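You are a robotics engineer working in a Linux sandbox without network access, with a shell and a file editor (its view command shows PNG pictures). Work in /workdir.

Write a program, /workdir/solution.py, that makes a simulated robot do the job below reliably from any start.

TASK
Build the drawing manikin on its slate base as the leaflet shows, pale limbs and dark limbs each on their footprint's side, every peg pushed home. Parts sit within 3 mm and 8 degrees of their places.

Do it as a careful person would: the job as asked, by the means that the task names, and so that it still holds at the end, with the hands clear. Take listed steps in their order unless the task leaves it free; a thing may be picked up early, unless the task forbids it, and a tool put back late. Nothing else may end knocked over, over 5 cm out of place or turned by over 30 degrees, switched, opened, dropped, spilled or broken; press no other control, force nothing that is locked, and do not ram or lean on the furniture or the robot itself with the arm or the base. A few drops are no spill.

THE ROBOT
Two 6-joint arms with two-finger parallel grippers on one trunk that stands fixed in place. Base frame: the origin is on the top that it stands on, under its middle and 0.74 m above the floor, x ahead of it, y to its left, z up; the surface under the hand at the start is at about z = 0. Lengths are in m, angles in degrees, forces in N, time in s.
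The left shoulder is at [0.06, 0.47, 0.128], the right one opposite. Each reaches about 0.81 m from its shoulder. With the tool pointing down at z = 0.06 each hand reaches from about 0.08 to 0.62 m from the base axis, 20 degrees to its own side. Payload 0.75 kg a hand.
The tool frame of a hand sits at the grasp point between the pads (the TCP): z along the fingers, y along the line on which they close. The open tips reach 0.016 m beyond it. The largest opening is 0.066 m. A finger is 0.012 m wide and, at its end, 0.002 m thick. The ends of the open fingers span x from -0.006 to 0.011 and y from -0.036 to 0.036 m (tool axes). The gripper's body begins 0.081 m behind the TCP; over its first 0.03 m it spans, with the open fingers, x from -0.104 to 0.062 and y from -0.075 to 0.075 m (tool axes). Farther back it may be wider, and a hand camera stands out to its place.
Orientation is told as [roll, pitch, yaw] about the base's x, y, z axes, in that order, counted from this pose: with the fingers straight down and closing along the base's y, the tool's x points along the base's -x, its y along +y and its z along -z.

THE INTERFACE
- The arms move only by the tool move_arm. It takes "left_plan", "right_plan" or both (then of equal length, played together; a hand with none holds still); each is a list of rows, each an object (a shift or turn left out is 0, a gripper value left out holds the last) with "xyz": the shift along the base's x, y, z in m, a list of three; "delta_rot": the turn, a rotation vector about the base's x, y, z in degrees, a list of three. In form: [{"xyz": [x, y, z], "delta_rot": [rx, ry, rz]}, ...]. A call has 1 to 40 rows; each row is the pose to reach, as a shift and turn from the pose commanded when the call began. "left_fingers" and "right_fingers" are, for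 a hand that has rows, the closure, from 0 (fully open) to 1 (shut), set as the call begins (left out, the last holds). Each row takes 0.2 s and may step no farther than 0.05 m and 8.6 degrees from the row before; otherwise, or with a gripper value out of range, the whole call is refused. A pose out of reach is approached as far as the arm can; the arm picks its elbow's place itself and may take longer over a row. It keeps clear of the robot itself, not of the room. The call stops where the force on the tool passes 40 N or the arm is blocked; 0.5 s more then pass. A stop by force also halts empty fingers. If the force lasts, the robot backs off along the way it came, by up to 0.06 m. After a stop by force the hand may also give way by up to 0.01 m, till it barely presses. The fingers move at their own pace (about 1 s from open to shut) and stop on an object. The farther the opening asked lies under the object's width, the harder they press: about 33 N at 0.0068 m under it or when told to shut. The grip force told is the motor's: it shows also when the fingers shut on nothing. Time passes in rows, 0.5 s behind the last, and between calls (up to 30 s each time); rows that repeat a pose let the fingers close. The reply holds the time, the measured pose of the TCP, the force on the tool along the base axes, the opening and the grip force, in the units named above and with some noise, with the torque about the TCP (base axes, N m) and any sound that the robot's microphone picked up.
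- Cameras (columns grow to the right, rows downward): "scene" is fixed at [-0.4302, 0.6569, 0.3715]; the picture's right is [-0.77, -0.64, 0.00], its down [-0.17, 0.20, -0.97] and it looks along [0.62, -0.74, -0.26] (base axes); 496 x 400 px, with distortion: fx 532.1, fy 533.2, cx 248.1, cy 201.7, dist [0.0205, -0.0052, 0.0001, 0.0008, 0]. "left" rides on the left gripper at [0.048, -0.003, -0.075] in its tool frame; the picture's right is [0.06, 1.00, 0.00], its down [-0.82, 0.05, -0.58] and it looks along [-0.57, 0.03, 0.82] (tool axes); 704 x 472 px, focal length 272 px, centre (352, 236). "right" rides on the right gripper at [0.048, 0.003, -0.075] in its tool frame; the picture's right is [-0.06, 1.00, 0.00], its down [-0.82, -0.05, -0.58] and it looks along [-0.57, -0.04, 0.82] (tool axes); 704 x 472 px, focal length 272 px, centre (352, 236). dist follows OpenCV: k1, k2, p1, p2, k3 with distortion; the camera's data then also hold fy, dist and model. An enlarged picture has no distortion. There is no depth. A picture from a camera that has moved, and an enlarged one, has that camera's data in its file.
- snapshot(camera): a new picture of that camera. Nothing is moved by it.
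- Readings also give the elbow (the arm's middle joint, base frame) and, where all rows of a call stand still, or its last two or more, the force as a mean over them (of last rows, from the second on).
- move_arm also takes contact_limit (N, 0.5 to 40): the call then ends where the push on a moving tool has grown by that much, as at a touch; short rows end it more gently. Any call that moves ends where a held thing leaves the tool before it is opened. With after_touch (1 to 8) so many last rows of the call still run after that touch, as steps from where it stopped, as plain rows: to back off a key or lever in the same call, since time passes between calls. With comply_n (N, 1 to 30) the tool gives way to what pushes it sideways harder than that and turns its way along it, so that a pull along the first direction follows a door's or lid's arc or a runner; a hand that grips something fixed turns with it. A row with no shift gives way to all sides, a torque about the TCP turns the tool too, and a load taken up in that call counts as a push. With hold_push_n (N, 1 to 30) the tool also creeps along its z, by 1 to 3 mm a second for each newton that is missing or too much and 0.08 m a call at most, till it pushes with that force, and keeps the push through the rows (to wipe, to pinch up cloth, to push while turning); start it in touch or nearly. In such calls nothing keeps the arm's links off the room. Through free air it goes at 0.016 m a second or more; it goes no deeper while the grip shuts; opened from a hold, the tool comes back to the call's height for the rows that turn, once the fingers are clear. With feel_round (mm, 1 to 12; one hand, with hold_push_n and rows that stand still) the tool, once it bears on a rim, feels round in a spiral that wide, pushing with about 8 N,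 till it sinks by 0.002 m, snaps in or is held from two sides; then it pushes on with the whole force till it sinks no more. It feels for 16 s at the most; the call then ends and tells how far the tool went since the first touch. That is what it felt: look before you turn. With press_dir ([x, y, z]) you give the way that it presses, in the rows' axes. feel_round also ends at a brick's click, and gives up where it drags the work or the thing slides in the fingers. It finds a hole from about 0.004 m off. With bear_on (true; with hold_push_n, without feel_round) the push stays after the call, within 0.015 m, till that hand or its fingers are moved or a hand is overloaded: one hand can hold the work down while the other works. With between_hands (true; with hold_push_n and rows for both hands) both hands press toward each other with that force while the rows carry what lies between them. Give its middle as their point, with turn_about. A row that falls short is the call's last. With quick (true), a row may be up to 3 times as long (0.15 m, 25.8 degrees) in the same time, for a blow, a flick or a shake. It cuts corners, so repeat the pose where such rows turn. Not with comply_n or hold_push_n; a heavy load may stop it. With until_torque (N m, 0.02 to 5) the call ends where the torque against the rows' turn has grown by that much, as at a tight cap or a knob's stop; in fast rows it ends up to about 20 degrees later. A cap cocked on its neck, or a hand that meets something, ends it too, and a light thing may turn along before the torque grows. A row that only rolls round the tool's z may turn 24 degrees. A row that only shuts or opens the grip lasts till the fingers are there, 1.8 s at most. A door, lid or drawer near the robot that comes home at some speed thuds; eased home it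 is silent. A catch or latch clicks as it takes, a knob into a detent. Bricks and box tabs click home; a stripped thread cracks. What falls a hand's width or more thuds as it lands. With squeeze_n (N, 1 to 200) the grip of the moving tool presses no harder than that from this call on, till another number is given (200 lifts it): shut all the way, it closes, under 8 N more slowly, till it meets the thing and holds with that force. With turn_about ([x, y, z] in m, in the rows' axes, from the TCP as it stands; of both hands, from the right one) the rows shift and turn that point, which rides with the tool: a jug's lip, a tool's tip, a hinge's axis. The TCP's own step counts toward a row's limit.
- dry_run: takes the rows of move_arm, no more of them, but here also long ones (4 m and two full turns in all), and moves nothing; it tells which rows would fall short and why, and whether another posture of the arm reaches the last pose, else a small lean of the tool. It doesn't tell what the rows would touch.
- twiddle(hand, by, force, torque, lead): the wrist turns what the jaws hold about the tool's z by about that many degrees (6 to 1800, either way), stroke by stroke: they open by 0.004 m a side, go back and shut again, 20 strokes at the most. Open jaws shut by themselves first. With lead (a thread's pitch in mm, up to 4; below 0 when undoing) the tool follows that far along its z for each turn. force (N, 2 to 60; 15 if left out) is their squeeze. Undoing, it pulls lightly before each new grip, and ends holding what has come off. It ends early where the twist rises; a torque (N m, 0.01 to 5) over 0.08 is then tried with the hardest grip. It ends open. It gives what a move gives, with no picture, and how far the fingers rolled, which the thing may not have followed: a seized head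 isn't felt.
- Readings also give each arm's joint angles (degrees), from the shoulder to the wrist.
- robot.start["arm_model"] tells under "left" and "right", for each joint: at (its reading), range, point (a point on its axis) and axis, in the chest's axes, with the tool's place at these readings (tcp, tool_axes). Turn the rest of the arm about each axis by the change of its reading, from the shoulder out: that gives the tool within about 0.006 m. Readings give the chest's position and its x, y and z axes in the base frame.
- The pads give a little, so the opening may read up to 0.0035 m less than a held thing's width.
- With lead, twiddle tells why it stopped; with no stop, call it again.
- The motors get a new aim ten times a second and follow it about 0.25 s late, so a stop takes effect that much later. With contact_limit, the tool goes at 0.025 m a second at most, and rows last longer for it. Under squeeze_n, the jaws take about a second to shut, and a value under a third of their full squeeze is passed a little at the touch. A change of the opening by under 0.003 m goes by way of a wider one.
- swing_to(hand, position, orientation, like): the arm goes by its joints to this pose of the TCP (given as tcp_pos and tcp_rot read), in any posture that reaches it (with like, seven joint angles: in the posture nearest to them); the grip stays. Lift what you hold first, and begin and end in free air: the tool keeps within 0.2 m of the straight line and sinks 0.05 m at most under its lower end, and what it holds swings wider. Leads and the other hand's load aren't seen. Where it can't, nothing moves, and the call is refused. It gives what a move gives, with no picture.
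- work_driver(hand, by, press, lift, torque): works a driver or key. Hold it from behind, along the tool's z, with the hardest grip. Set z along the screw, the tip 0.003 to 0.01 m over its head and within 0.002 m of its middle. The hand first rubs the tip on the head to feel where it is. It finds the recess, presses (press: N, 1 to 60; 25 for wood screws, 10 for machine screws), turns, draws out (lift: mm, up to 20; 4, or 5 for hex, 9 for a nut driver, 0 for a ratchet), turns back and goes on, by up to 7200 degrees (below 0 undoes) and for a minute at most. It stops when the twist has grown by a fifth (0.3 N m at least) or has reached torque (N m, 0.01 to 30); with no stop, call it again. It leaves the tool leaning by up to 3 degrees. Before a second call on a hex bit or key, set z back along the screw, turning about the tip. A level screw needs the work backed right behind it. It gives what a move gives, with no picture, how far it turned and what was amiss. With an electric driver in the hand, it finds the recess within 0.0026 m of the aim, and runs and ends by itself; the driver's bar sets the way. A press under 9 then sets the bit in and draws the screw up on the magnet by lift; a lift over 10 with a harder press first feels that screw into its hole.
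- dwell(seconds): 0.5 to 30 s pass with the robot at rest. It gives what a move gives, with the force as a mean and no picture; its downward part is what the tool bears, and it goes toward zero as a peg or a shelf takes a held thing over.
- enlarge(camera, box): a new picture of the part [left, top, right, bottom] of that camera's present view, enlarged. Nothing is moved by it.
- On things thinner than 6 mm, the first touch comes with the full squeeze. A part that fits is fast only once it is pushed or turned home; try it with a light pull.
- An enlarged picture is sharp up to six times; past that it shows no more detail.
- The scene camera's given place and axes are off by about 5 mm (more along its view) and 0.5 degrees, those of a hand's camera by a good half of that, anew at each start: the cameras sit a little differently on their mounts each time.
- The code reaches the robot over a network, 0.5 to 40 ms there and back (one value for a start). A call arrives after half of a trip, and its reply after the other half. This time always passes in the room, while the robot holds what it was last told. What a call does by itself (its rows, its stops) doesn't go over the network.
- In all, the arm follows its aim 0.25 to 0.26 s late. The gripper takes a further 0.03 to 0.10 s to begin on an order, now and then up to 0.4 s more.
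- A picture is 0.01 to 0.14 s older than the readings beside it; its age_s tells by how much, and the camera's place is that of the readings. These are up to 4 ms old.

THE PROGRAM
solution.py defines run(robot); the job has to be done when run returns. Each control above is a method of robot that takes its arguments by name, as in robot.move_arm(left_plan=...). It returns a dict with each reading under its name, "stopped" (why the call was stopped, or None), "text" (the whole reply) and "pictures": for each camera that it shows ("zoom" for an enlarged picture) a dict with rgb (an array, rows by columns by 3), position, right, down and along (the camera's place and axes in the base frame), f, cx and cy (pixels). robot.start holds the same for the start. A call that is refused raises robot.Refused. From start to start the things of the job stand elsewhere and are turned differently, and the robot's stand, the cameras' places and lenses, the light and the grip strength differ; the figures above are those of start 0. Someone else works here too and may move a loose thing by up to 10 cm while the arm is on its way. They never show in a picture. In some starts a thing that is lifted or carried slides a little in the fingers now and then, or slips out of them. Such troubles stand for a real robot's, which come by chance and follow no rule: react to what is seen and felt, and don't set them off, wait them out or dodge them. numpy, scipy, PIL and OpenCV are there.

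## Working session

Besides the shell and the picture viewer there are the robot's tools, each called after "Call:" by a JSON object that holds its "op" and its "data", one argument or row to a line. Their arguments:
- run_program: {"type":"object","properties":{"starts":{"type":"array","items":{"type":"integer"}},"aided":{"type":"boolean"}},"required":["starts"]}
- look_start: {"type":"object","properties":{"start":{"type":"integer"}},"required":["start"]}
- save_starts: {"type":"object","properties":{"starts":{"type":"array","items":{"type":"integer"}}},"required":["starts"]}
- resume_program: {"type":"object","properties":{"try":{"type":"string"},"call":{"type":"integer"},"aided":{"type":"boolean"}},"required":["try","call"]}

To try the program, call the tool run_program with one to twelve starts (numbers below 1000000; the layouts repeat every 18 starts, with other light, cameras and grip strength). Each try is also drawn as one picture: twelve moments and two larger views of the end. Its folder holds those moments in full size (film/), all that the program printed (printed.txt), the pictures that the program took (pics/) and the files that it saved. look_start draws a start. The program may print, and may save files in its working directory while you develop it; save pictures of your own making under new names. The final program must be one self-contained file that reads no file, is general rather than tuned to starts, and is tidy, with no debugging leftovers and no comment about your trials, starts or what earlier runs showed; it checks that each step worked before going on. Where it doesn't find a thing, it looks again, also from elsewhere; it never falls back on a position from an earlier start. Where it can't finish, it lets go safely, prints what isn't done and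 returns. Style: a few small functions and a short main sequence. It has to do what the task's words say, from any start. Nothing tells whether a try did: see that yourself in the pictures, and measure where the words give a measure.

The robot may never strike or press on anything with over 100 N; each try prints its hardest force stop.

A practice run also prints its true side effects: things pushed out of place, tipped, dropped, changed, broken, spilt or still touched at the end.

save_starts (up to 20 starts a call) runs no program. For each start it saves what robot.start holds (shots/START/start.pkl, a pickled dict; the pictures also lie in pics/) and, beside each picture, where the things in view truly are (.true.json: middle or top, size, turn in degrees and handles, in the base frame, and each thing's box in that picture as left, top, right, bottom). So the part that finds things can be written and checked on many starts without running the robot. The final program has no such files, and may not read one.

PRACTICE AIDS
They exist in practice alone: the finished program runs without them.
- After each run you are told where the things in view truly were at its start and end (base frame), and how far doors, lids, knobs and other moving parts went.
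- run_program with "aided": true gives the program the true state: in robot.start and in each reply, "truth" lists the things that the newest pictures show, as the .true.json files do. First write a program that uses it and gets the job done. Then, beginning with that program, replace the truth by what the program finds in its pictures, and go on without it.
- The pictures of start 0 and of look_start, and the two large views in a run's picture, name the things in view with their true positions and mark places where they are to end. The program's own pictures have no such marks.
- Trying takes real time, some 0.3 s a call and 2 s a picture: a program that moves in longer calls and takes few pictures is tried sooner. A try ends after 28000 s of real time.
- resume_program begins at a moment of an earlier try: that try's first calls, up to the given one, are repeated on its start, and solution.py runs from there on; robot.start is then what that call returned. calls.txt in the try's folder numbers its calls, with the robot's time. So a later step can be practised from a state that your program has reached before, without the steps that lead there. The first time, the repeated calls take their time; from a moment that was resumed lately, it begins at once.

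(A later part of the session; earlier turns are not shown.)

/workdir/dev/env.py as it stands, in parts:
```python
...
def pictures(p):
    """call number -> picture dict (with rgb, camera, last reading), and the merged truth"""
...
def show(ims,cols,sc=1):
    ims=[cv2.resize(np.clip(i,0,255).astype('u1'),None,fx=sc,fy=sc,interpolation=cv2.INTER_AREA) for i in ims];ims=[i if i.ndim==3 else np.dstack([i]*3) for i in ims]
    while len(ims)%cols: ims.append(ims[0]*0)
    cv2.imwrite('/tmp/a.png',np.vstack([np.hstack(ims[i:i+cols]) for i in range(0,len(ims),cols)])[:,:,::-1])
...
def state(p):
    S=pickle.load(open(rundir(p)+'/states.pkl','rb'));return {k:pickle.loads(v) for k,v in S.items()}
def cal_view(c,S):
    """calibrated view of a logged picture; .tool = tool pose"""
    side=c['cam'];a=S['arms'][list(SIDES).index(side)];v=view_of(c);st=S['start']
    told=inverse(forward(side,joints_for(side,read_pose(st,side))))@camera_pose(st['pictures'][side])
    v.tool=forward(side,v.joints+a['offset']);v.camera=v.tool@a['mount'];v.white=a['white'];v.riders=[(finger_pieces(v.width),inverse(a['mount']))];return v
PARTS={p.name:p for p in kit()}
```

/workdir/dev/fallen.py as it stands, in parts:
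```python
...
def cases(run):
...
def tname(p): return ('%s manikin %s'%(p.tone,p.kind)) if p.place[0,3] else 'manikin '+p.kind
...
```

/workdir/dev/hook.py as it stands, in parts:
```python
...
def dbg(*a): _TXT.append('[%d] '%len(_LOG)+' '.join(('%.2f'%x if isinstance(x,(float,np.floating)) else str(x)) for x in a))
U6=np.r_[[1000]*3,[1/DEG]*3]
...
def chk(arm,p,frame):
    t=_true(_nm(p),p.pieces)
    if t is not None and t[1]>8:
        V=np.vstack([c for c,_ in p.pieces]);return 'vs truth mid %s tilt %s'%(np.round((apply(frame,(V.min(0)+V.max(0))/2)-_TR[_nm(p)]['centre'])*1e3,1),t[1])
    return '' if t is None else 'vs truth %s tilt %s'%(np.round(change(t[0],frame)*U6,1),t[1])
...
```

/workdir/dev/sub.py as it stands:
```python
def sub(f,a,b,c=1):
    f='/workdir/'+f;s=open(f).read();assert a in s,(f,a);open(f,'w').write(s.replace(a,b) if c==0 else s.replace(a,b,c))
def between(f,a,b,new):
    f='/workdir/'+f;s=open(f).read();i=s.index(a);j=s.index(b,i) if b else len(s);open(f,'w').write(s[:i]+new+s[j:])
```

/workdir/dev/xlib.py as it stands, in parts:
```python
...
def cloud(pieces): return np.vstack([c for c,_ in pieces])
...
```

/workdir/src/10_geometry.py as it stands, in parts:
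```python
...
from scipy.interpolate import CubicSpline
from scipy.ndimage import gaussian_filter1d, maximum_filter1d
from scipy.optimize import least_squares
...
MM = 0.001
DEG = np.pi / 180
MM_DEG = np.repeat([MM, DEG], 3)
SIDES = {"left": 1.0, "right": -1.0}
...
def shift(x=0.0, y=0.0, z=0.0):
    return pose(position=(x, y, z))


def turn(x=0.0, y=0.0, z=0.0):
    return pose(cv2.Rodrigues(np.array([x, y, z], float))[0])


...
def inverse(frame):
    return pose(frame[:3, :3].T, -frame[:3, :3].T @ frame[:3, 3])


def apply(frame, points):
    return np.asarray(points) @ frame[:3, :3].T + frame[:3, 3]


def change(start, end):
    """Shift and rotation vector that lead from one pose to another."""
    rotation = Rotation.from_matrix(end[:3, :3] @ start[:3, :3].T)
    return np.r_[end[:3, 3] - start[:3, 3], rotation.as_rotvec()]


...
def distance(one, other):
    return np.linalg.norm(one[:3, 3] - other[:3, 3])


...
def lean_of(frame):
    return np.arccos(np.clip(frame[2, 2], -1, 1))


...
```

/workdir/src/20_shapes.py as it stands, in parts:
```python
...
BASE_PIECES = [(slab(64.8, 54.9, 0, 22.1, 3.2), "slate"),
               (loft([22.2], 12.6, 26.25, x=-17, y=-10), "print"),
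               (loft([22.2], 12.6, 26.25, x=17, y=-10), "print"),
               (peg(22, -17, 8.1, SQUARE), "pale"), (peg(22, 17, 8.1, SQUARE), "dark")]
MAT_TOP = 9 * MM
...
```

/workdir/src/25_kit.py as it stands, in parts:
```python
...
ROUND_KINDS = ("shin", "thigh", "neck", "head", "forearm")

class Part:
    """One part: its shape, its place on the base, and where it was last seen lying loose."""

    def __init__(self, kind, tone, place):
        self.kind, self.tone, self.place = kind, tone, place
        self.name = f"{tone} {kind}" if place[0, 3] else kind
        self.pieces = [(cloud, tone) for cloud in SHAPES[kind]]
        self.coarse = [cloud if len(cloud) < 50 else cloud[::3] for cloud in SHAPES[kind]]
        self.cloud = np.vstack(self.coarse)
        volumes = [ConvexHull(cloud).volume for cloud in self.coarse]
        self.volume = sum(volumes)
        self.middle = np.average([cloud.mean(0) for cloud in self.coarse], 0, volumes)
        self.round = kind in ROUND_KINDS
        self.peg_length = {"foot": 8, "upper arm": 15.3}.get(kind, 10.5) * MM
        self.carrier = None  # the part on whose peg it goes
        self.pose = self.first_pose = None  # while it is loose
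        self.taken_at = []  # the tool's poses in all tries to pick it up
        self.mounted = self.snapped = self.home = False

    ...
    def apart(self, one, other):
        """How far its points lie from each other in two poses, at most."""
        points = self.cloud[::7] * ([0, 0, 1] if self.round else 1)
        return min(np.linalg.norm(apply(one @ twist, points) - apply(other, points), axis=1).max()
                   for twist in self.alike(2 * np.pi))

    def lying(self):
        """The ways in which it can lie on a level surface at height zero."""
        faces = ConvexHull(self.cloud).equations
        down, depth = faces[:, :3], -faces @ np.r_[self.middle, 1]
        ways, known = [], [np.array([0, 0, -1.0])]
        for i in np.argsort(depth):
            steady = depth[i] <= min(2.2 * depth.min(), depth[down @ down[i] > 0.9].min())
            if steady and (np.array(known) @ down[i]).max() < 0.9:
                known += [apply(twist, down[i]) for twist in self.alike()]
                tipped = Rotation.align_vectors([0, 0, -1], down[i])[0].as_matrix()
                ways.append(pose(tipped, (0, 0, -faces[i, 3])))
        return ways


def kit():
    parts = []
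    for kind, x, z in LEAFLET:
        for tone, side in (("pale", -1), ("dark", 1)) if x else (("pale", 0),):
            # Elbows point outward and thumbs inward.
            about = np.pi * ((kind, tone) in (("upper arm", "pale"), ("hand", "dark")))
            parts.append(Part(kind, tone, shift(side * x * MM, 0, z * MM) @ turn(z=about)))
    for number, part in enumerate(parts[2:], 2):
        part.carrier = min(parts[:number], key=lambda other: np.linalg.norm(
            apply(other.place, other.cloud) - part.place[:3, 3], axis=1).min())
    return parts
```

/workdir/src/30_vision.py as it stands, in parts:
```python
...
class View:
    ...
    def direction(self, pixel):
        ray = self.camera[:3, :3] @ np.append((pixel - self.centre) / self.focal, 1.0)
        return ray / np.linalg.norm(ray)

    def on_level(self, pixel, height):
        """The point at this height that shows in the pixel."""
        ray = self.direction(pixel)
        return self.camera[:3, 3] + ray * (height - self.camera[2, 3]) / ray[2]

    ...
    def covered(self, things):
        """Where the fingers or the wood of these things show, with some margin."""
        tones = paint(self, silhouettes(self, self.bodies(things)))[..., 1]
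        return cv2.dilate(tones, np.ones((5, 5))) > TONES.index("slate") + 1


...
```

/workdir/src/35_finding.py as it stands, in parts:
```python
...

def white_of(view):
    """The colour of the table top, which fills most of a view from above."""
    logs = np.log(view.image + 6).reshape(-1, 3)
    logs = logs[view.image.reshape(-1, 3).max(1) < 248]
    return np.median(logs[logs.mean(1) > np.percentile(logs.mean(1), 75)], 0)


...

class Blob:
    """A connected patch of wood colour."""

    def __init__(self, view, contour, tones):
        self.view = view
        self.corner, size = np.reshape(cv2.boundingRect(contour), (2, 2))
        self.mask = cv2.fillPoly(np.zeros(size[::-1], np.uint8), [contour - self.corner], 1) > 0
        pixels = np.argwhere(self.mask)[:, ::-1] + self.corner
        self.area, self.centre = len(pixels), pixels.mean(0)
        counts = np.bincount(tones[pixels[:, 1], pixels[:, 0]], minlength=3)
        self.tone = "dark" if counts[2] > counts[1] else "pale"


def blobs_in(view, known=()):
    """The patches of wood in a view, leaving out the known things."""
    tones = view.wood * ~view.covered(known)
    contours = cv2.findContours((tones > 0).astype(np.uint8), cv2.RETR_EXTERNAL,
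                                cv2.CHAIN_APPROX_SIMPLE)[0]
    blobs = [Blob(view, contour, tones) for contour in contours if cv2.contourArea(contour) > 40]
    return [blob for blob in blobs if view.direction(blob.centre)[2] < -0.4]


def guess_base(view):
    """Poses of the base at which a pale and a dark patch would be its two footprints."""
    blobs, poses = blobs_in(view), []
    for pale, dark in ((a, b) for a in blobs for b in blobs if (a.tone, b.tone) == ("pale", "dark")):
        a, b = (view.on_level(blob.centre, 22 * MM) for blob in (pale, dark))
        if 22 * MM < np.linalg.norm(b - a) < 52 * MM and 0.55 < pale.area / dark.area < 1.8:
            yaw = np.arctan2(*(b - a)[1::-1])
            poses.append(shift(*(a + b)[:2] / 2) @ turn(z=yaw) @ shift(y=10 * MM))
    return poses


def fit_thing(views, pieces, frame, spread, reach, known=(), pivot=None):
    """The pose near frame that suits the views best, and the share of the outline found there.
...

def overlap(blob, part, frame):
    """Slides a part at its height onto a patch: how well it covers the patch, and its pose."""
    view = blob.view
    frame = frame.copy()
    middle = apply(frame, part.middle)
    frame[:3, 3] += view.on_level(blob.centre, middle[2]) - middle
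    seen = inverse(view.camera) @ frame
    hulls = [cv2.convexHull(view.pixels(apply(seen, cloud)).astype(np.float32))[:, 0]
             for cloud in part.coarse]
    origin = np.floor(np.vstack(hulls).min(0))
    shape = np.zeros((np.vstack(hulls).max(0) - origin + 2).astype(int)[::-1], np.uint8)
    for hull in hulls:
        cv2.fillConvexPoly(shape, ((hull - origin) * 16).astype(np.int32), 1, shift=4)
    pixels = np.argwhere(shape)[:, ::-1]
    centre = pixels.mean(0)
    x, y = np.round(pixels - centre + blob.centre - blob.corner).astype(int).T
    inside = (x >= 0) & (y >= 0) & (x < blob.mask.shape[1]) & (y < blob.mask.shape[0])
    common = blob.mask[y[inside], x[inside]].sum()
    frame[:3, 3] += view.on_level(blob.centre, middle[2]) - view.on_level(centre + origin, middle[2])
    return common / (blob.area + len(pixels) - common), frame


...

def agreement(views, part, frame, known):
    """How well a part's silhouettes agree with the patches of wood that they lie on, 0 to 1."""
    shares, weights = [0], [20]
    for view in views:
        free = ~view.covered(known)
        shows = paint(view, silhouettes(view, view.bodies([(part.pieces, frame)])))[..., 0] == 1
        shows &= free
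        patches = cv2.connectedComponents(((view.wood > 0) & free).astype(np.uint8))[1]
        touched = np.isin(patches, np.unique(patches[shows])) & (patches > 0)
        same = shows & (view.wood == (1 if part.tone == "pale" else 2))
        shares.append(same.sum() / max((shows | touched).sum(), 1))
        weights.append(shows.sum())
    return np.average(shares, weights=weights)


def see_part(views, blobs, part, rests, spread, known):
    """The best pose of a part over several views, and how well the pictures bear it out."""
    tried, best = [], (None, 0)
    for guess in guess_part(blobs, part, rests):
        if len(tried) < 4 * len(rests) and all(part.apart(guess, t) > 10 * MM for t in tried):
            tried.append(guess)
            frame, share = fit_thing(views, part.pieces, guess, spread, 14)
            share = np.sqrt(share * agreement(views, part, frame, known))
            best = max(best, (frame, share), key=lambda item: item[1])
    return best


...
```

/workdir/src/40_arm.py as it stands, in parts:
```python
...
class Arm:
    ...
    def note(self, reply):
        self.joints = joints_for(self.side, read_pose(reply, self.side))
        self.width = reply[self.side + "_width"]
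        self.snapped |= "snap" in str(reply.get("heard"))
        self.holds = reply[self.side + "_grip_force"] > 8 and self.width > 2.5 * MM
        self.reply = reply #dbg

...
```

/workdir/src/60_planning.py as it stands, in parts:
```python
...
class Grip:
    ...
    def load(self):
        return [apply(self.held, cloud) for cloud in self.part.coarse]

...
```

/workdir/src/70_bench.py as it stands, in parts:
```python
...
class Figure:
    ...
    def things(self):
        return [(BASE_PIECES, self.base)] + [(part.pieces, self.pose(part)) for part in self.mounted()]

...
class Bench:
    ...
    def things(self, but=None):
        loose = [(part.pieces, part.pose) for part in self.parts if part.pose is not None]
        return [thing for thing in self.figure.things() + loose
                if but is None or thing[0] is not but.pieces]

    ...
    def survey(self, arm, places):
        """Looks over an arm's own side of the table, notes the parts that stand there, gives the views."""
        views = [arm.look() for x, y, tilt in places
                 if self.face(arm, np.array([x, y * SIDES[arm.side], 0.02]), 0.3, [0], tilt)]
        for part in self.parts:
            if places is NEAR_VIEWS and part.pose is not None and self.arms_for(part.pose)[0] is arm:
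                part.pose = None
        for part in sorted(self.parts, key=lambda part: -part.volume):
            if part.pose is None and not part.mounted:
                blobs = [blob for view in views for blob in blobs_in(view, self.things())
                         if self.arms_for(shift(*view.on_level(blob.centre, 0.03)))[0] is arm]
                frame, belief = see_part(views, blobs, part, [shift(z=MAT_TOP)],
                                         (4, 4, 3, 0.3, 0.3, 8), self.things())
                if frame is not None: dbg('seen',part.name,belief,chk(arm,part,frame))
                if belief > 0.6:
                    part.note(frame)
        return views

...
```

View /tmp/a.png

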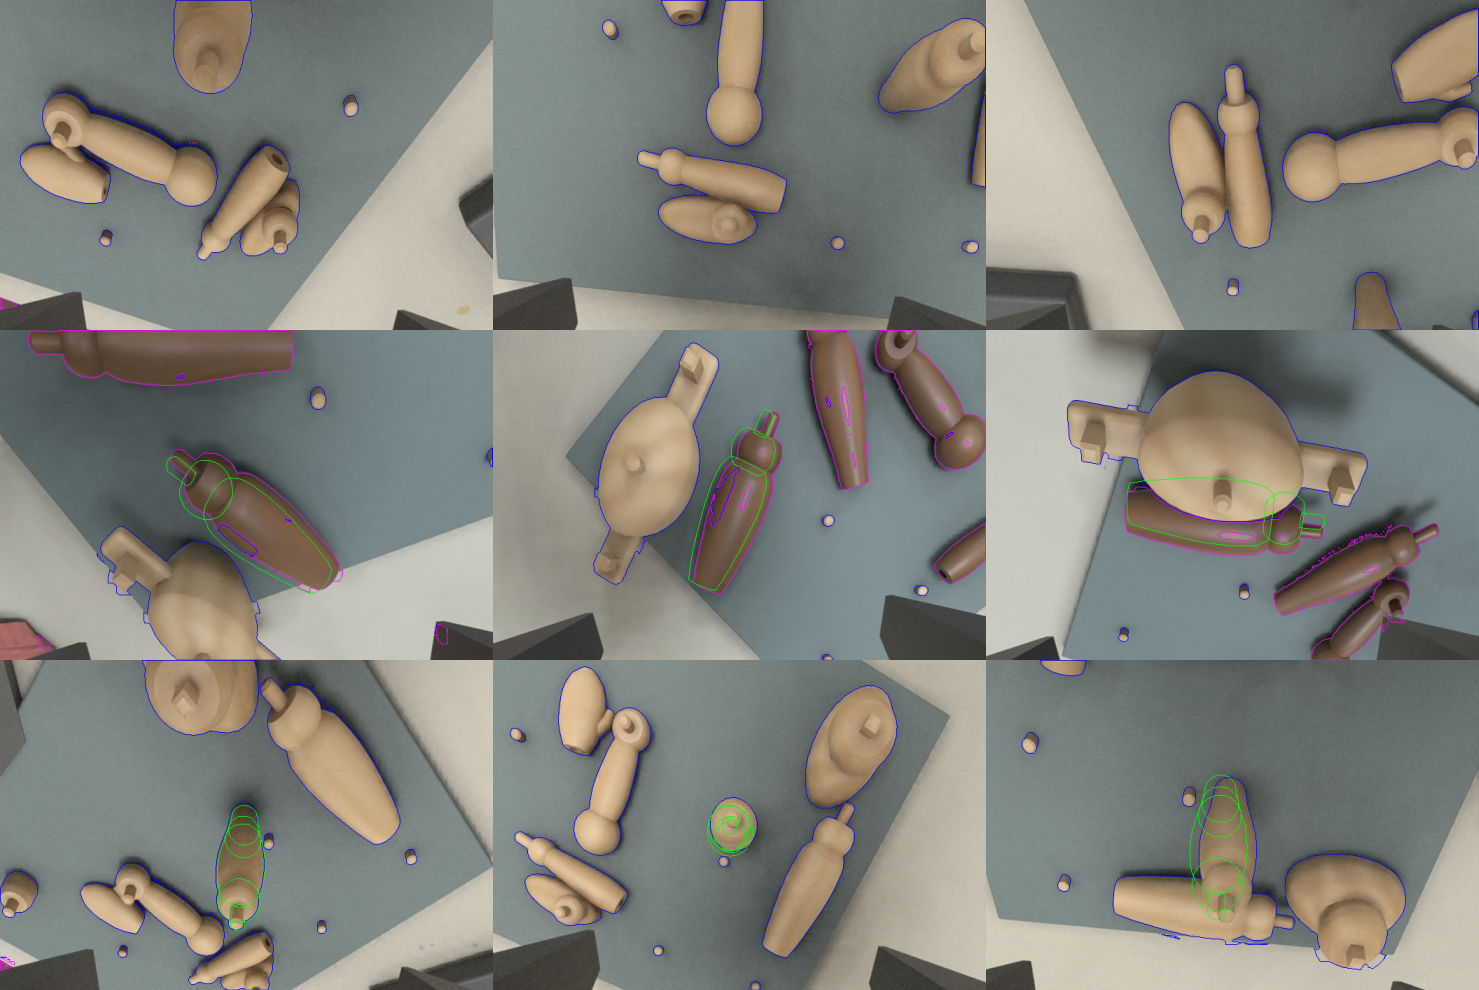

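```bash
cd /workdir && cp -r src bak/src_036 && python3 - <<'E'
exec(open('dev/sub.py').read())
between('src/25_kit.py','    def lying(self):','\n\ndef kit():','')
sub('src/25_kit.py','''        self.round = kind in ROUND_KINDS
''','''        self.beads = np.vstack([beads_in(cloud) for cloud in self.coarse])
        self.round = kind in ROUND_KINDS
''')
sub('src/25_kit.py','''class Part:''','''def beads_in(cloud):
    """Balls (x, y, z and radius) that roughly fill a convex piece."""
    faces = ConvexHull(cloud).equations
    grid = np.array(list(product(*np.linspace(cloud.min(0), cloud.max(0), 15).T)))
    balls = np.c_[grid, -(grid @ faces[:, :3].T + faces[:, 3]).max(1)]
    balls, beads = balls[balls[:, 3] > 0.45 * balls[:, 3].max()], []
    while len(balls):
        beads.append(balls[balls[:, 3].argmax()])
        extent = np.linalg.norm(balls[:, :3] - beads[-1][:3], axis=1) + balls[:, 3]
        balls = balls[extent > 1.4 * beads[-1][3] + MM]
    return np.array(beads)


class Part:''')
s=open('src/25_kit.py').read().replace('\n\n\n\ndef kit','\n\n\ndef kit');open('src/25_kit.py','w').write(s)
between('src/35_finding.py','def overlap(','def agreement(','''class Stencil:
    """The wood in a view, for trying many poses of a part against it at once."""

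    def __init__(self, view, part, known):
        self.view, self.radii, hidden = view, part.beads[:, 3], view.covered(known)
        wood = binary_fill_holes(view.wood)
        self.free = wood & ~hidden & (view.wood != WOOD_CODE[part.tone] % 2 + 1)
        self.depth = distance_transform_edt(wood | hidden) - distance_transform_edt(~(wood | hidden))

    def merits(self, beads):
        """For each pose, how well the beads lie in wood and touch its rim, and how many are in view."""
        points = apply(inverse(self.view.camera), beads)
        pixels = np.round(self.view.pixels(points)).astype(int)
        x, y = np.moveaxis(np.clip(pixels, 0, self.view.size - 1), 2, 0)
        framed = (pixels[..., 0] == x) & (pixels[..., 1] == y)
        room = (self.depth[y, x] * points[..., 2] / self.view.focal - self.radii) / (2 * MM)
        merit = self.free[y, x] * (np.exp(-room**2) + np.exp(np.minimum(room, 0)))
        return ((merit + np.clip(room / 2, -3, 0)) * framed).sum(1), framed.sum(1)


def likely_poses(views, part, known, freedom):
    """A few poses in which a part would account for wood that the known things leave over."""
    random, stencils = np.random.default_rng(0), [Stencil(view, part, known) for view in views]
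    places = [s.view.on_level(pixel[::-1], MAT_TOP + part.middle[2] * (1 - random.random() * freedom[2]))
              for s in stencils for pixel in random.permutation(np.argwhere(s.free & (s.depth > 3)))[:500]
              if s.view.direction(pixel[::-1])[2] < -0.4]
    if not places:
        return []
    frames = np.array([shift(*place) @ turn(*random.normal(size=3) * 2 * freedom[3:]) for place in places])
    scores, beads = np.full(len(frames), -np.inf), part.beads[:, :3] - part.middle
    for size in np.geomspace(1, 0.05, 150):
        steps = random.normal(size=(len(frames), 6)) * size * freedom * (6, 6, 6, 30, 30, 30) * MM_DEG
        tried = frames.copy()
        tried[:, :3, :3] = Rotation.from_rotvec(steps[:, 3:]).as_matrix() @ frames[:, :3, :3]
        tried[:, :3, 3] += steps[:, :3]
        placed = beads @ tried[:, :3, :3].transpose(0, 2, 1) + tried[:, None, :3, 3]
        merit, count = np.sum([stencil.merits(placed) for stencil in stencils], 0)
        new = merit / (count + len(beads) / 2)
        frames[new > scores], scores = tried[new > scores], np.maximum(new, scores)
        kept = np.argsort(-scores)[:int(2000 * size)]
        frames, scores = frames[kept], scores[kept]
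    poses = []
    for frame in frames @ shift(*-part.middle):
        if len(poses) < 5 and all(part.apart(frame, other) > 8 * MM for other in poses):
            poses.append(frame)
    return poses


''')
sub('src/35_finding.py','(view.wood == (1 if part.tone == "pale" else 2))','(view.wood == WOOD_CODE[part.tone])')
sub('src/35_finding.py','def white_of','WOOD_CODE = {"pale": 1, "dark": 2}\n\n\ndef white_of')
between('src/35_finding.py','def see_part(',None,'''ON_A_MAT, UPRIGHT, ANY_WAY = np.array([(1, 1, 0, 0, 0, 1), (1, 1, 0.5, 0, 0, 1), (1, 1, 1, 1, 1, 1)])


def see_part(views, part, known, freedom):
    """The best pose of a part over several views, and how well the pictures bear it out."""
    best = None, 0
    for guess in likely_poses(views, part, known, freedom):
        spread = np.r_[3, 3, 3, 0.3 + 6 * freedom[3:]]
        frame, share = fit_thing(views, part.pieces, guess, spread, int(views[-1].focal / 40))
        share = np.sqrt(share * agreement(views, part, frame, known))
        best = max(best, (frame, share), key=lambda item: item[1])
    return best


def see_fallen(views, part, known):
    """The same for a part that may stand or lie, on a mat or beside it."""
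    standing, lying = (see_part(views, part, known, freedom) for freedom in (UPRIGHT, ANY_WAY))
    return lying if lying[1] > standing[1] and lean_of(lying[0]) > 8 * DEG else standing


''')
sub('src/10_geometry.py','from scipy.ndimage import gaussian_filter1d, maximum_filter1d','from scipy.ndimage import (binary_fill_holes, distance_transform_edt, gaussian_filter1d,\n                           maximum_filter1d)')
E
python3 -c "
exec(open('/workdir/dev/env.py').read())
print({p.name:len(p.beads) for p in PARTS.values()})"
export OMP_NUM_THREADS=1; (timeout 560 python3 dev/fallen.py 036_start4 036_start5 036_start6 > /tmp/f1.txt 2>&1 & timeout 560 python3 dev/fallen.py 036_start8 036_start10 036_start13 > /tmp/f2.txt 2>&1; wait); cat /tmp/f1.txt /tmp/f2.txt | wc -l;  cat /tmp/f1.txt /tmp/f2.txt | grep -v "belief 0.[89].*s $"
```

```text
{'pale foot': 16, 'dark foot': 16, 'pale shin': 14, 'dark shin': 14, 'pale thigh': 10, 'dark thigh': 10, 'pelvis': 9, 'chest': 45, 'neck': 4, 'head': 2, 'pale upper arm': 10, 'dark upper arm': 10, 'pale forearm': 11, 'dark forearm': 11, 'pale hand': 20, 'dark hand': 20}
82
6_start4 dark hand [72, 74, 76] belief 0.70 lean 0 true 0 [ 2.7 -0.7 -0.8] 3s 
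6_start4 dark forearm [278, 280, 282] belief 0.44 lean 28 true 92 [  -1.4 -107.6    9.5] 3s BAD
6_start4 dark shin [299, 301, 303] belief 0.72 lean 0 true 0 [ 3.5 -1.8 -0.9] 3s 
6_start4 pale shin [365, 367, 369] belief 0.52 lean 114 true 84 [ 7.8  0.2 -1.1] 3s BAD
6_start5 pale hand [80, 82, 84] belief 0.46 lean 95 true 98 [-7.2 -1.9  4.8] 3s BAD
6_start5 pale forearm [144, 146, 148] belief 0.68 lean 92 true 92 [-3.7  1.  -0.6] 4s 
6_start5 dark hand [166, 168, 170] belief 0.83 lean 0 true 0 [-8.1 -0.3 -0.9] 2s BAD
6_start5 dark foot [316, 318, 320] belief 0.71 lean 98 true 99 [-6.5  0.8 -0.2] 3s 
6_start6 head [95, 97, 99] belief 0.93 lean 0 true 0 [-33.1  11.1   0.6] 2s BAD
_start10 dark hand [411, 413, 415] belief 0.42 lean 125 true 97 [ 1.5 -9.5 -2.5] 3s BAD
_start13 dark thigh [250, 252, 254] belief 0.76 lean 85 true 85 [ 6.6 -2.3  1. ] 4s 
```

```bash
cd /workdir && cat > /tmp/t.py <<'E'
__name__='x';exec(open('/workdir/dev/fallen.py').read())
ims=[]
for run,name in (('036_start4','dark forearm'),('036_start4','pale shin'),('036_start5','pale hand'),('036_start10','dark hand')):
    S,pics,out,_=cases(run);calls,_,known=pickle.load(open('/tmp/fallen_%s.pkl'%run,'rb'))[name];part=PARTS[name];views=[cal_view(pics[c],S) for c in calls]
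    t=pics[calls[0]]['truth'][tname(part)];print(name,t['tilt'])
    P=likely_poses(views,part,known,ANY_WAY)
    for g in P:
        f,s=fit_thing(views,part.pieces,g,np.r_[3,3,3,6,6,6],int(views[-1].focal/40))
        print(np.round((apply(g,part.middle)-t['centre'])*1e3),round(lean_of(g)/DEG),round(lean_of(f)/DEG),round(s,2),round(agreement(views,part,f,known),2))
    for v in views:
        st=Stencil(v,part,known);im=(v.image*np.where(st.free,1.3,np.where(st.depth>0,.4,.8))[...,None]).clip(0,255).astype('u1')
        for g,col in zip(P,[(0,255,0),(255,0,0),(0,0,255)]):
            for b in part.beads:
                p=apply(inverse(v.camera)@g,b[:3]);cv2.circle(im,tuple(v.pixels(p).astype(int).tolist()),int(b[3]*v.focal/p[2]),col,1)
        ims.append(cv2.resize(im,(704,472)))
show(ims,3,.7)
E
python3 /tmp/t.py
```

```text
dark forearm 92
[-18. -94.  -7.] 142 145 0.26 0.48
[  -5. -100.    5.] 142 143 0.13 0.46
[  -3. -102.    7.] 22 26 0.2 0.54
[  -4. -108.    3.] 34 28 0.5 0.43
[ -2. -99.   6.] 23 29 0.3 0.71
pale shin 84
[ 9.  1. -3.] 127 120 0.36 0.61
[9. 3. 2.] 47 57 0.43 0.69
[ 7. -1. -6.] 134 131 0.32 0.59
[13.  5. -6.] 146 143 0.26 0.52
[10.  2. -2.] 118 109 0.38 0.47
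pale hand 98
[  17. -101.  -20.] 49 51 0.46 0.37
[ 13. -98. -14.] 151 150 0.45 0.38
[ 17. -96. -13.] 151 156 0.34 0.38
[ 15. -92.  -6.] 37 40 0.33 0.33
[-10.  -2.   4.] 101 92 0.32 0.66
dark hand 97
[  3. -11.  -1.] 8 13 0.24 0.56
[ -1. -10.  -1.] 121 125 0.28 0.57
[  2. -10.  -5.] 174 169 0.26 0.55
[  2. -10.  -2.] 154 158 0.28 0.52
[  2. -10.   1.] 19 19 0.26 0.51
```

View /tmp/a.png

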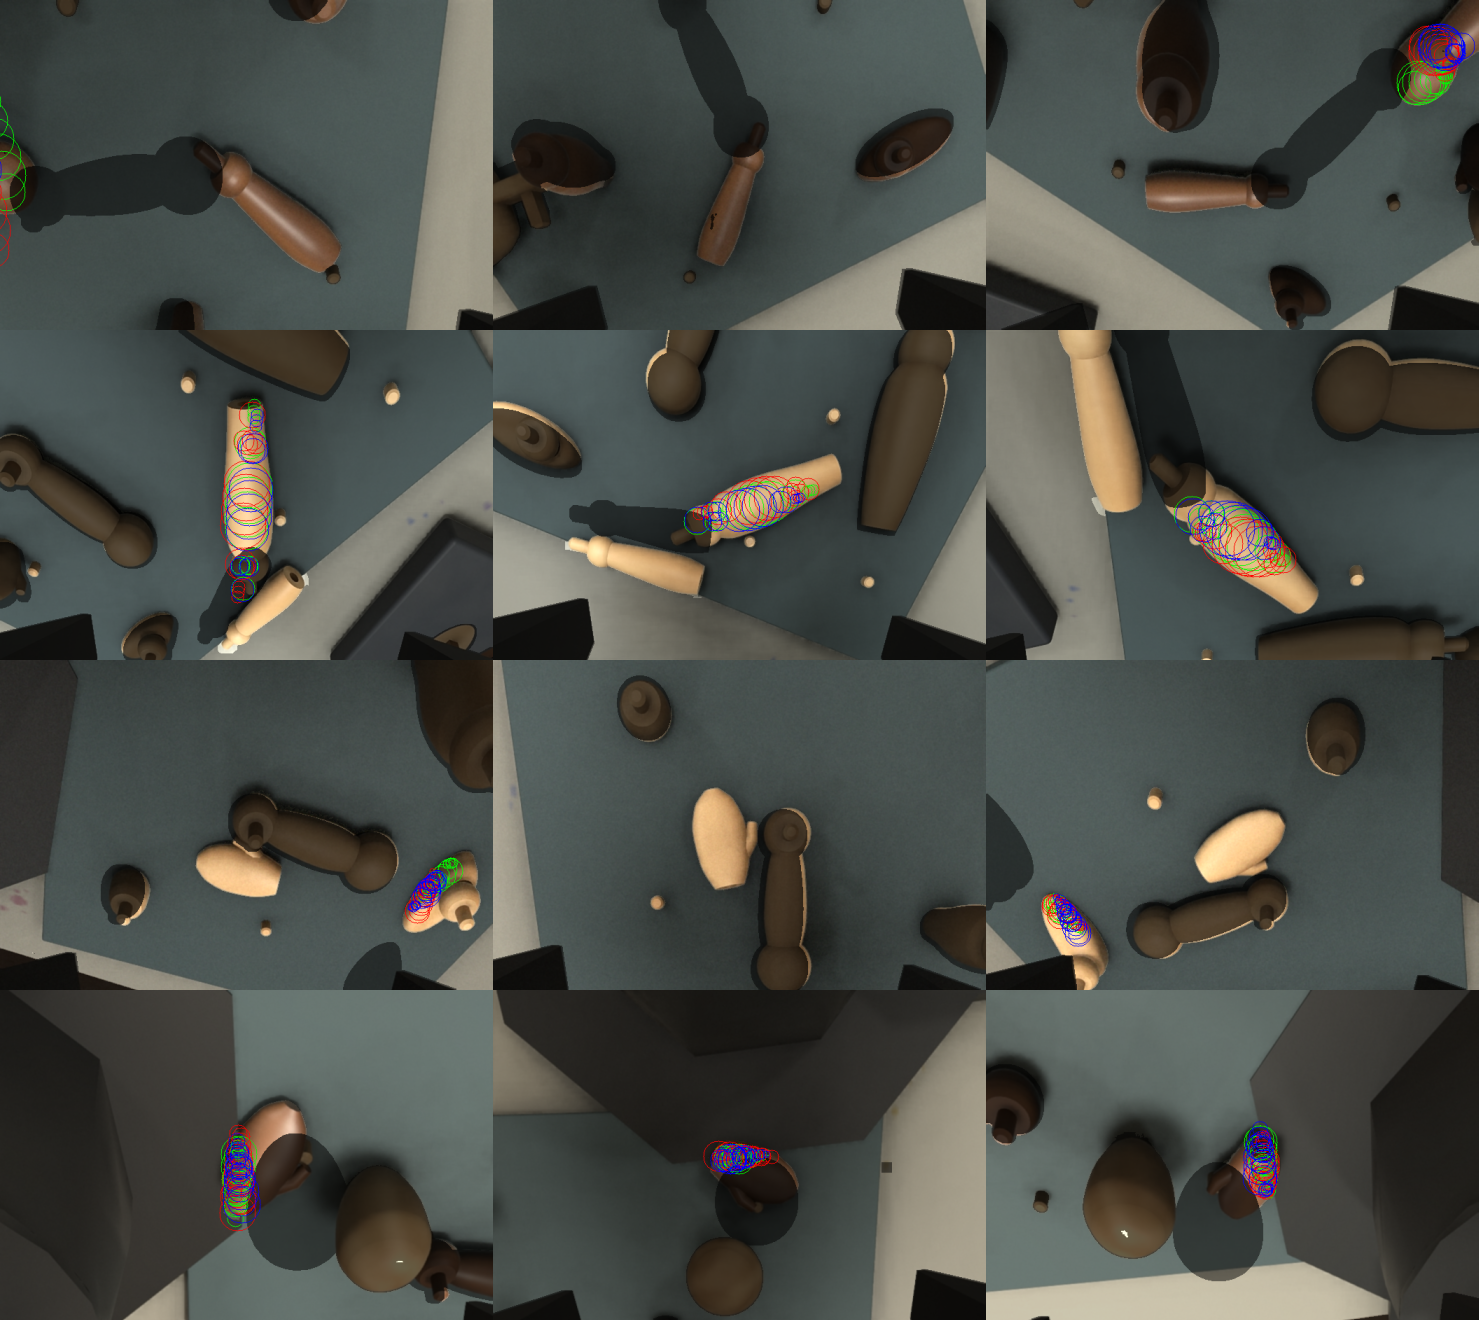

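```bash
cd /workdir && python3 - <<'E'
exec(open('dev/sub.py').read())
between('src/35_finding.py','class Stencil','def agreement(','''class Stencil:
    """The wood in a view, for trying many poses of a part against it at once."""

    def __init__(self, view, part, known):
        self.view, self.part = view, part
        wood = binary_fill_holes(view.wood)
        solid = wood | view.covered([])
        self.depth = distance_transform_edt(solid) - distance_transform_edt(~solid)
        self.worth = (wood & np.isin(view.wood, (0, WOOD_CODE[part.tone]))) * (1 - 0.7 * view.covered(known))

    def places(self, random, heights):
        """Points at these heights that show in wood which no known thing accounts for."""
        pixels = random.permutation(np.argwhere((self.worth == 1) & (self.depth > 3)))[:, ::-1]
        return [self.view.on_level(pixel, height) for pixel, height in zip(pixels, heights)
                if self.view.direction(pixel)[2] < -0.4]

    def merits(self, frames):
        """For each pose of the part's middle: how well its beads fill wood, and the share in view."""
        view, beads, frames = self.view, self.part.beads, inverse(self.view.camera) @ frames
        axes, middles = frames[:, :3, :3], frames[:, None, :3, 3]
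        points = (beads[:, :3] - self.part.middle) @ axes.transpose(0, 2, 1) + middles
        pixels = np.round(view.pixels(points)).astype(int)
        x, y = np.moveaxis(np.clip(pixels, 0, view.size - 1), 2, 0)
        framed = (pixels[..., 0] == x) & (pixels[..., 1] == y)
        room = (self.depth[y, x] * points[..., 2] / view.focal - beads[:, 3]) / (2 * MM)
        sight, size = middles @ axes, self.part.cloud.std(0)
        breadth = np.linalg.norm(sight * size.min() / size, axis=2) / np.linalg.norm(sight, axis=2)
        merit = breadth * self.worth[y, x] * (np.exp(-room**2) + np.exp(np.minimum(room, 0)))
        return ((merit + np.clip(room / 2, -3, 0)) * framed).mean(1), framed.mean(1)


def likely_poses(views, part, known, freedom):
    """A few poses in which a part would account for wood that the known things leave over."""
    random, stencils = np.random.default_rng(0), [Stencil(view, part, known) for view in views]
    heights = MAT_TOP + part.middle[2] * (1 - random.random(500) * freedom[2])
    frames = np.reshape([shift(*place) @ turn(*random.normal(size=3) * 2 * freedom[3:])
                         for stencil in stencils for place in stencil.places(random, heights)], (-1, 4, 4))
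    scores, poses = np.full(len(frames), -np.inf), []
    for size in np.geomspace(1, 0.05, 150) if len(frames) else ():
        steps = random.normal(size=(len(frames), 6)) * size * freedom * (6, 6, 6, 30, 30, 30) * MM_DEG
        tried = frames.copy()
        tried[:, :3, :3] = Rotation.from_rotvec(steps[:, 3:]).as_matrix() @ frames[:, :3, :3]
        tried[:, :3, 3] += steps[:, :3]
        merit, shown = np.sum([stencil.merits(tried) for stencil in stencils], 0)
        new = merit / (shown + 1)
        frames[new > scores], scores = tried[new > scores], np.maximum(new, scores)
        kept = np.argsort(-scores)[:int(2000 * size)]
        frames, scores = frames[kept], scores[kept]
    for frame in frames @ shift(*-part.middle):
        beside = [other for other in poses if distance(*(f @ shift(*part.middle) for f in (frame, other))) < 0.03]
        if len(poses) < 6 and len(beside) < 3 and all(part.apart(frame, other) > 8 * MM for other in beside):
            poses.append(frame)
    return poses


''')
E
cat > dev/fa.sh <<'E'
cd /workdir; export OMP_NUM_THREADS=1; (timeout 560 python3 dev/fallen.py 036_start4 036_start5 036_start6 > /tmp/f1.txt 2>&1 & timeout 560 python3 dev/fallen.py 036_start8 036_start10 036_start13 > /tmp/f2.txt 2>&1; wait); cat /tmp/f1.txt /tmp/f2.txt | wc -l;  cat /tmp/f1.txt /tmp/f2.txt | grep -v "belief 0.[89].*s $"
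E
bash dev/fa.sh
```

```text
82
6_start4 dark hand [72, 74, 76] belief 0.70 lean 0 true 0 [ 2.6 -0.6 -0.8] 3s 
6_start4 dark shin [299, 301, 303] belief 0.79 lean 0 true 0 [ 3.5 -1.8 -0.9] 3s 
6_start5 pale hand [80, 82, 84] belief 0.64 lean 75 true 98 [-3.4 -1.   0.6] 2s BAD
6_start5 pale forearm [144, 146, 148] belief 0.68 lean 92 true 92 [-3.8  1.  -0.5] 2s 
6_start5 dark hand [166, 168, 170] belief 0.83 lean 0 true 0 [-8.  -0.3 -0.8] 3s BAD
6_start5 dark foot [316, 318, 320] belief 0.71 lean 98 true 99 [-6.5  0.8 -0.2] 3s 
6_start6 head [95, 97, 99] belief 0.93 lean 0 true 0 [-33.2  11.1   0.5] 2s BAD
_start10 pale forearm [325, 327, 329] belief 0.78 lean 93 true 92 [-6.3  0.4 -0.3] 3s 
_start10 dark hand [411, 413, 415] belief 0.47 lean 83 true 97 [-6.  -3.  -7.3] 2s BAD
_start13 dark thigh [250, 252, 254] belief 0.77 lean 85 true 85 [ 6.5 -2.1  0.6] 4s 
_start13 pelvis [314, 316, 318] belief 0.75 lean 0 true 0 [ 1.9 -0.  -0.6] 2s 
```

```bash
cd /workdir && python3 - <<'E'
exec(open('dev/sub.py').read())
between('src/35_finding.py','def see_part(','def see_fallen','''def see_part(views, part, known, freedom):
    """The best pose of a part over several views, and how well the pictures bear it out."""
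    def refined(guess):
        spread = np.r_[3, 3, 3, 0.3 + 12 * freedom[3:]]
        frame, share = fit_thing(views, part.pieces, guess, spread, int(views[-1].focal / 35))
        return frame, np.sqrt(share * agreement(views, part, frame, known))

    fits = [refined(guess) for guess in likely_poses(views, part, known, freedom)]
    if fits:
        fits.append(refined(max(fits, key=lambda item: item[1])[0]))
    return max(fits, key=lambda item: item[1], default=(None, 0))


''')
E
bash dev/fa.sh
cat > dev/surv.py <<'E'
# offline check of the first survey: python3 dev/surv.py run...
__name__='x';exec(open('/workdir/dev/fallen.py').read())
for run in sys.argv[1:]:
    S=state(run);n=min(S);S=S[n];pics,truth,D=pictures(run);calls=[c for c in pics if c<=n][-8:];parts=kit();txt='';t0=time.time()
    ref={p.name:d['pose'] for p,d in zip(parts,S['parts'])};lo=1
    for side in ('right','left'):
        views=[cal_view(pics[c],S) for c in calls if pics[c]['cam']==side]
        for part in sorted(parts,key=lambda p:-p.volume):
            if part.pose is not None: continue
            known=[(BASE_PIECES,S['base'])]+[(p.pieces,p.pose) for p in parts if p.pose is not None]
            f,b=see_part(views,part,known,ON_A_MAT)
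            if f is None or (f[1,3]-S['base'][1,3])*SIDES[side]<0: b=0
            own=(ref[part.name][1,3]-S['base'][1,3])*SIDES[side]>0
            if own: lo=min(lo,b)
            if b>.6: part.note(f)
            if (own and (b<.7 or part.apart(f,ref[part.name])>.003)) or (not own and b>.45): txt+=' | %s %s %.2f %.0fmm'%(side,part.name,b,part.apart(f,ref[part.name])*1e3 if b else -1)
    print(run[-11:],'%.0fs'%(time.time()-t0),'low %.2f'%lo,txt,flush=True)
E
export OMP_NUM_THREADS=1; (timeout 400 python3 dev/surv.py runs/036_* > /tmp/f1.txt 2>&1 & timeout 400 python3 dev/surv.py runs/034_* > /tmp/f2.txt 2>&1; wait); cat /tmp/f1.txt /tmp/f2.txt
```

```text
82
6_start4 dark hand [72, 74, 76] belief 0.71 lean 0 true 0 [ 2.7 -0.7 -0.7] 3s 
6_start4 dark shin [299, 301, 303] belief 0.79 lean 0 true 0 [ 3.5 -1.8 -0.9] 2s 
6_start5 pale hand [80, 82, 84] belief 0.71 lean 78 true 98 [-3.3 -1.1  0.4] 2s BAD
6_start5 pale forearm [144, 146, 148] belief 0.68 lean 92 true 92 [-3.7  1.  -0.5] 2s 
6_start5 dark foot [316, 318, 320] belief 0.71 lean 98 true 99 [-6.5  0.8 -0.2] 2s 
6_start6 head [95, 97, 99] belief 0.93 lean 0 true 0 [-33.2  11.1   0.4] 3s BAD
_start10 dark hand [411, 413, 415] belief 0.66 lean 72 true 97 [-2.8 -1.  -0.6] 3s BAD
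_start13 dark thigh [250, 252, 254] belief 0.78 lean 85 true 85 [ 7.  -0.4 -1.6] 4s 
036_start10 45s low 0.78 
036_start13 45s low 0.80  | right pale thigh 0.50 554mm
/036_start4 48s low 0.62  | right pale thigh 0.49 487mm | right dark hand 0.62 6mm
/036_start5 55s low 0.80 
/036_start6 55s low 0.81  | right pale thigh 0.55 544mm
/036_start8 51s low 0.79 
/034_start0 45s low 0.77  | right pale thigh 0.49 519mm
/034_start1 46s low 0.77  | right pale thigh 0.47 520mm
034_start11 50s low 0.04  | right pale thigh 0.62 495mm | right head 0.04 172mm | right pale foot 0.46 484mm | left pale shin 0.58 78mm
034_start15 49s low 0.78  | right pale thigh 0.46 500mm
/034_start3 55s low 0.82  | right pale thigh 0.47 542mm | right pale foot 0.45 503mm | right pale hand 0.46 533mm
/034_start9 49s low 0.83  | right pale foot 0.46 511mm
```

```bash
cd /workdir && cat > /tmp/t.py <<'E'
__name__='x';exec(open('/workdir/dev/fallen.py').read())
ims=[]
for run,name in (('036_start4','dark hand'),('034_start11','head')):
    S=state(run);n=min(S);S=S[n];pics,truth,D=pictures(run);calls=[c for c in pics if c<=n][-8:]
    ref={p.name:d['pose'] for p,d in zip(PARTS.values(),S['parts'])};part=PARTS[name]
    views=[cal_view(pics[c],S) for c in calls if pics[c]['cam']=='right']
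    known=[(BASE_PIECES,S['base'])]+[(p.pieces,ref[p.name]) for p in PARTS.values() if p is not part]
    t0=time.time();P=likely_poses(views,part,known,ON_A_MAT);print(time.time()-t0)
    for g in P+[ref[name]]:
        f,s=fit_thing(views,part.pieces,g,np.r_[3,3,3,.3,.3,12],int(views[-1].focal/35))
        print(change(ref[name],g)*U6,change(ref[name],f)*U6,round(s,2),round(agreement(views,part,f,known),2))
    print(time.time()-t0)
    for v in views:
        st=Stencil(v,part,known);im=(v.image*np.where(st.worth==1,1.8,1)[...,None]).clip(0,255).astype('u1')
        ims.append(cv2.resize(im,(704,472)))
show(ims,4,.65)
E
python3 /tmp/t.py
```

```text
1.316166639328003
[-142.71  162.41   -1.1    -0.03   -0.06  -46.56] [-143.03  162.32   -1.15   -0.03   -0.06  -48.92] 0.22 0.13
[ 1.21  0.52 -1.1  -0.   -0.07  2.24] [-0.07  0.12 -0.13  0.   -0.01 -0.09] 0.71 0.74
[0. 0. 0. 0. 0. 0.] [-0.04 -0.07  0.09  0.03  0.06 -0.7 ] 0.65 0.73
2.2304654121398926
0.7527165412902832
[  1.31   0.4   -1.08  -0.     0.04 103.37] [-0.77 -0.06 -1.41 -0.    0.08 98.36] 0.86 0.9
[0. 0. 0. 0. 0. 0.] [ 0.11  0.    0.2  -0.03 -0.02  2.86] 0.9 0.9
1.3464863300323486
```

View /tmp/a.png

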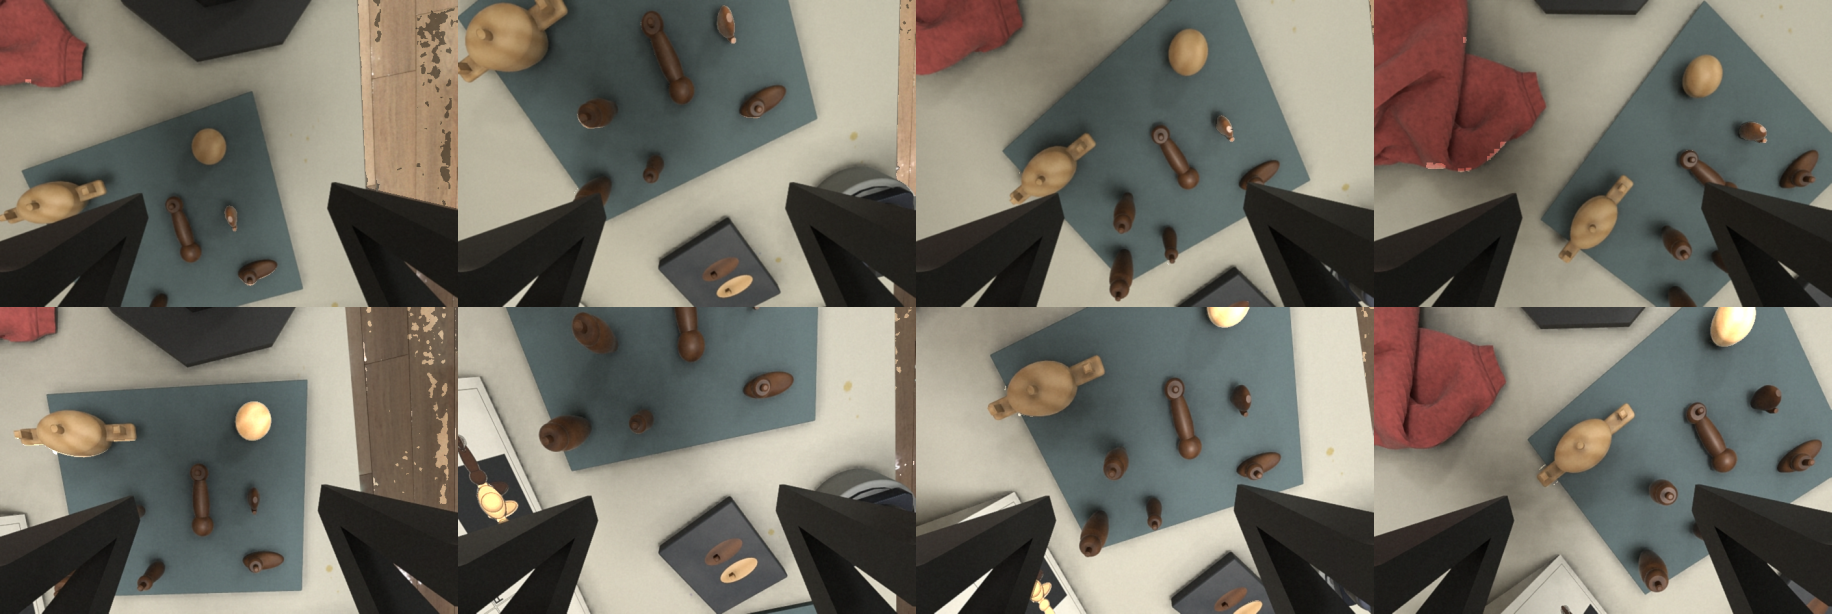

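```bash
cd /workdir && python3 - <<'E'
exec(open('dev/sub.py').read())
between('src/35_finding.py','class Blob','def guess_base','''class Blob:
    """A connected patch of wood colour."""

    def __init__(self, contour, tones):
        corner, size = np.reshape(cv2.boundingRect(contour), (2, 2))
        mask = cv2.fillPoly(np.zeros(size[::-1], np.uint8), [contour - corner], 1)
        self.pixels = np.argwhere(mask)[:, ::-1] + corner
        self.area, self.centre = len(self.pixels), self.pixels.mean(0)
        counts = np.bincount(tones[self.pixels[:, 1], self.pixels[:, 0]], minlength=3)
        self.tone = max(WOOD_CODE, key=lambda tone: counts[WOOD_CODE[tone]])


def blobs_in(view, tone, known=()):
    """The patches of pale or dark wood in a view, leaving out the known things."""
    tones = view.wood * ~view.covered(known)
    contours = cv2.findContours((tones > 0).astype(np.uint8), cv2.RETR_EXTERNAL,
                                cv2.CHAIN_APPROX_SIMPLE)[0]
    blobs = [Blob(contour, tones) for contour in contours if cv2.contourArea(contour) > 40]
    return [blob for blob in blobs if blob.tone == tone and view.direction(blob.centre)[2] < -0.4]


''')
sub('src/35_finding.py','''    blobs, poses = blobs_in(view), []
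    for pale, dark in ((a, b) for a in blobs for b in blobs if (a.tone, b.tone) == ("pale", "dark")):
''','''    poses = []
    for pale, dark in product(blobs_in(view, "pale"), blobs_in(view, "dark")):
''')
between('src/35_finding.py','class Stencil','    def merits','''class Stencil:
    """The wood in a view, for trying many poses of a part against it at once."""

    def __init__(self, view, part, known):
        self.view, self.part, self.blobs = view, part, blobs_in(view, part.tone, known)
        self.worth = 0.3 * (view.wood > 0)
        for blob in self.blobs:
            self.worth[blob.pixels[:, 1], blob.pixels[:, 0]] = 1
        solid = (self.worth > 0) | view.covered([])
        self.depth = distance_transform_edt(solid) - distance_transform_edt(~solid)

    def seeds(self, random, freedom):
        """Random poses of the part's middle that show in wood which no known thing accounts for."""
        for blob in self.blobs:
            for x, y in random.choice(blob.pixels, int(6 * freedom.sum() ** 2)):
                height = MAT_TOP + self.part.middle[2] * (1 - random.random() * freedom[2])
                if self.depth[y, x] > self.view.focal / 200:
                    spin = turn(*random.normal(size=3) * 2 * freedom[3:])
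                    yield shift(*self.view.on_level((x, y), height)) @ spin

''')
between('src/35_finding.py','    heights = MAT_TOP','        steps = random','''    frames = np.reshape([seed for s in stencils for seed in s.seeds(random, freedom)], (-1, 4, 4))
    scores, poses = np.full(len(frames), -np.inf), []
    for size in np.geomspace(1, 0.05, int(5 * freedom.sum() ** 2)) if len(frames) else ():
''')
between('src/70_bench.py','        for part in sorted(self.parts, key=lambda part: -part.volume):','        return views','''        for least, part in product((0.75, 0.6), sorted(self.parts, key=lambda part: -part.volume)):
            if part.pose is None and not part.mounted:
                frame, belief = see_part(views, part, self.things(), ON_A_MAT)
                if belief > least:
                    dbg('seen',part.name,belief,chk(arm,part,frame))
                    part.note(frame)
''')
sub('dev/surv.py',"for part in sorted(parts,key=lambda p:-p.volume):","for least,part in product((.75,.6),sorted(parts,key=lambda p:-p.volume)):")
sub('dev/surv.py',"if f is None or (f[1,3]-S['base'][1,3])*SIDES[side]<0: b=0","pass")
between('dev/surv.py',"            if own: lo","    print(run","""            if b>least: part.note(f);lo=min(lo,b)
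            wrong=f is not None and part.apart(f,ref[part.name])>.003
            if (wrong and b>least-.15) or (own and least==.6): txt+=' | %s %s %.2f/%.2f %.0fmm'%(side,part.name,b,least,part.apart(f,ref[part.name])*1e3 if b else -1)
""")
E
export OMP_NUM_THREADS=1; (timeout 560 python3 dev/surv.py runs/036_* > /tmp/f1.txt 2>&1 & timeout 560 python3 dev/surv.py runs/034_* > /tmp/f2.txt 2>&1; wait); cat /tmp/f1.txt /tmp/f2.txt
```

```text
036_start10 73s low 0.78  | right pale forearm 0.50/0.60 401mm | right pale hand 0.47/0.60 549mm
036_start13 73s low 0.80 
/036_start4 76s low 0.73  | right dark hand 0.73/0.60 0mm
/036_start5 33s low 0.80 
/036_start6 32s low 0.81 
/036_start8 66s low 0.79 
/034_start0 46s low 0.76  | right pale foot 0.80/0.75 5mm
/034_start1 66s low 0.69  | right pale upper arm 0.69/0.75 124mm | right pale hand 0.61/0.75 368mm | right pale upper arm 0.69/0.60 124mm | right pale foot 0.53/0.60 343mm | right pale forearm 0.54/0.60 221mm | right pale hand 0.72/0.60 363mm | left pale foot 0.45/0.60 116mm
034_start11 70s low 0.79  | right pale thigh 0.63/0.75 495mm | right pale foot 0.47/0.60 484mm
034_start15 33s low 0.78 
/034_start3 66s low 0.81  | right pale hand 0.48/0.60 532mm
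/034_start9 69s low 0.83  | right pale foot 0.47/0.60 511mm
```

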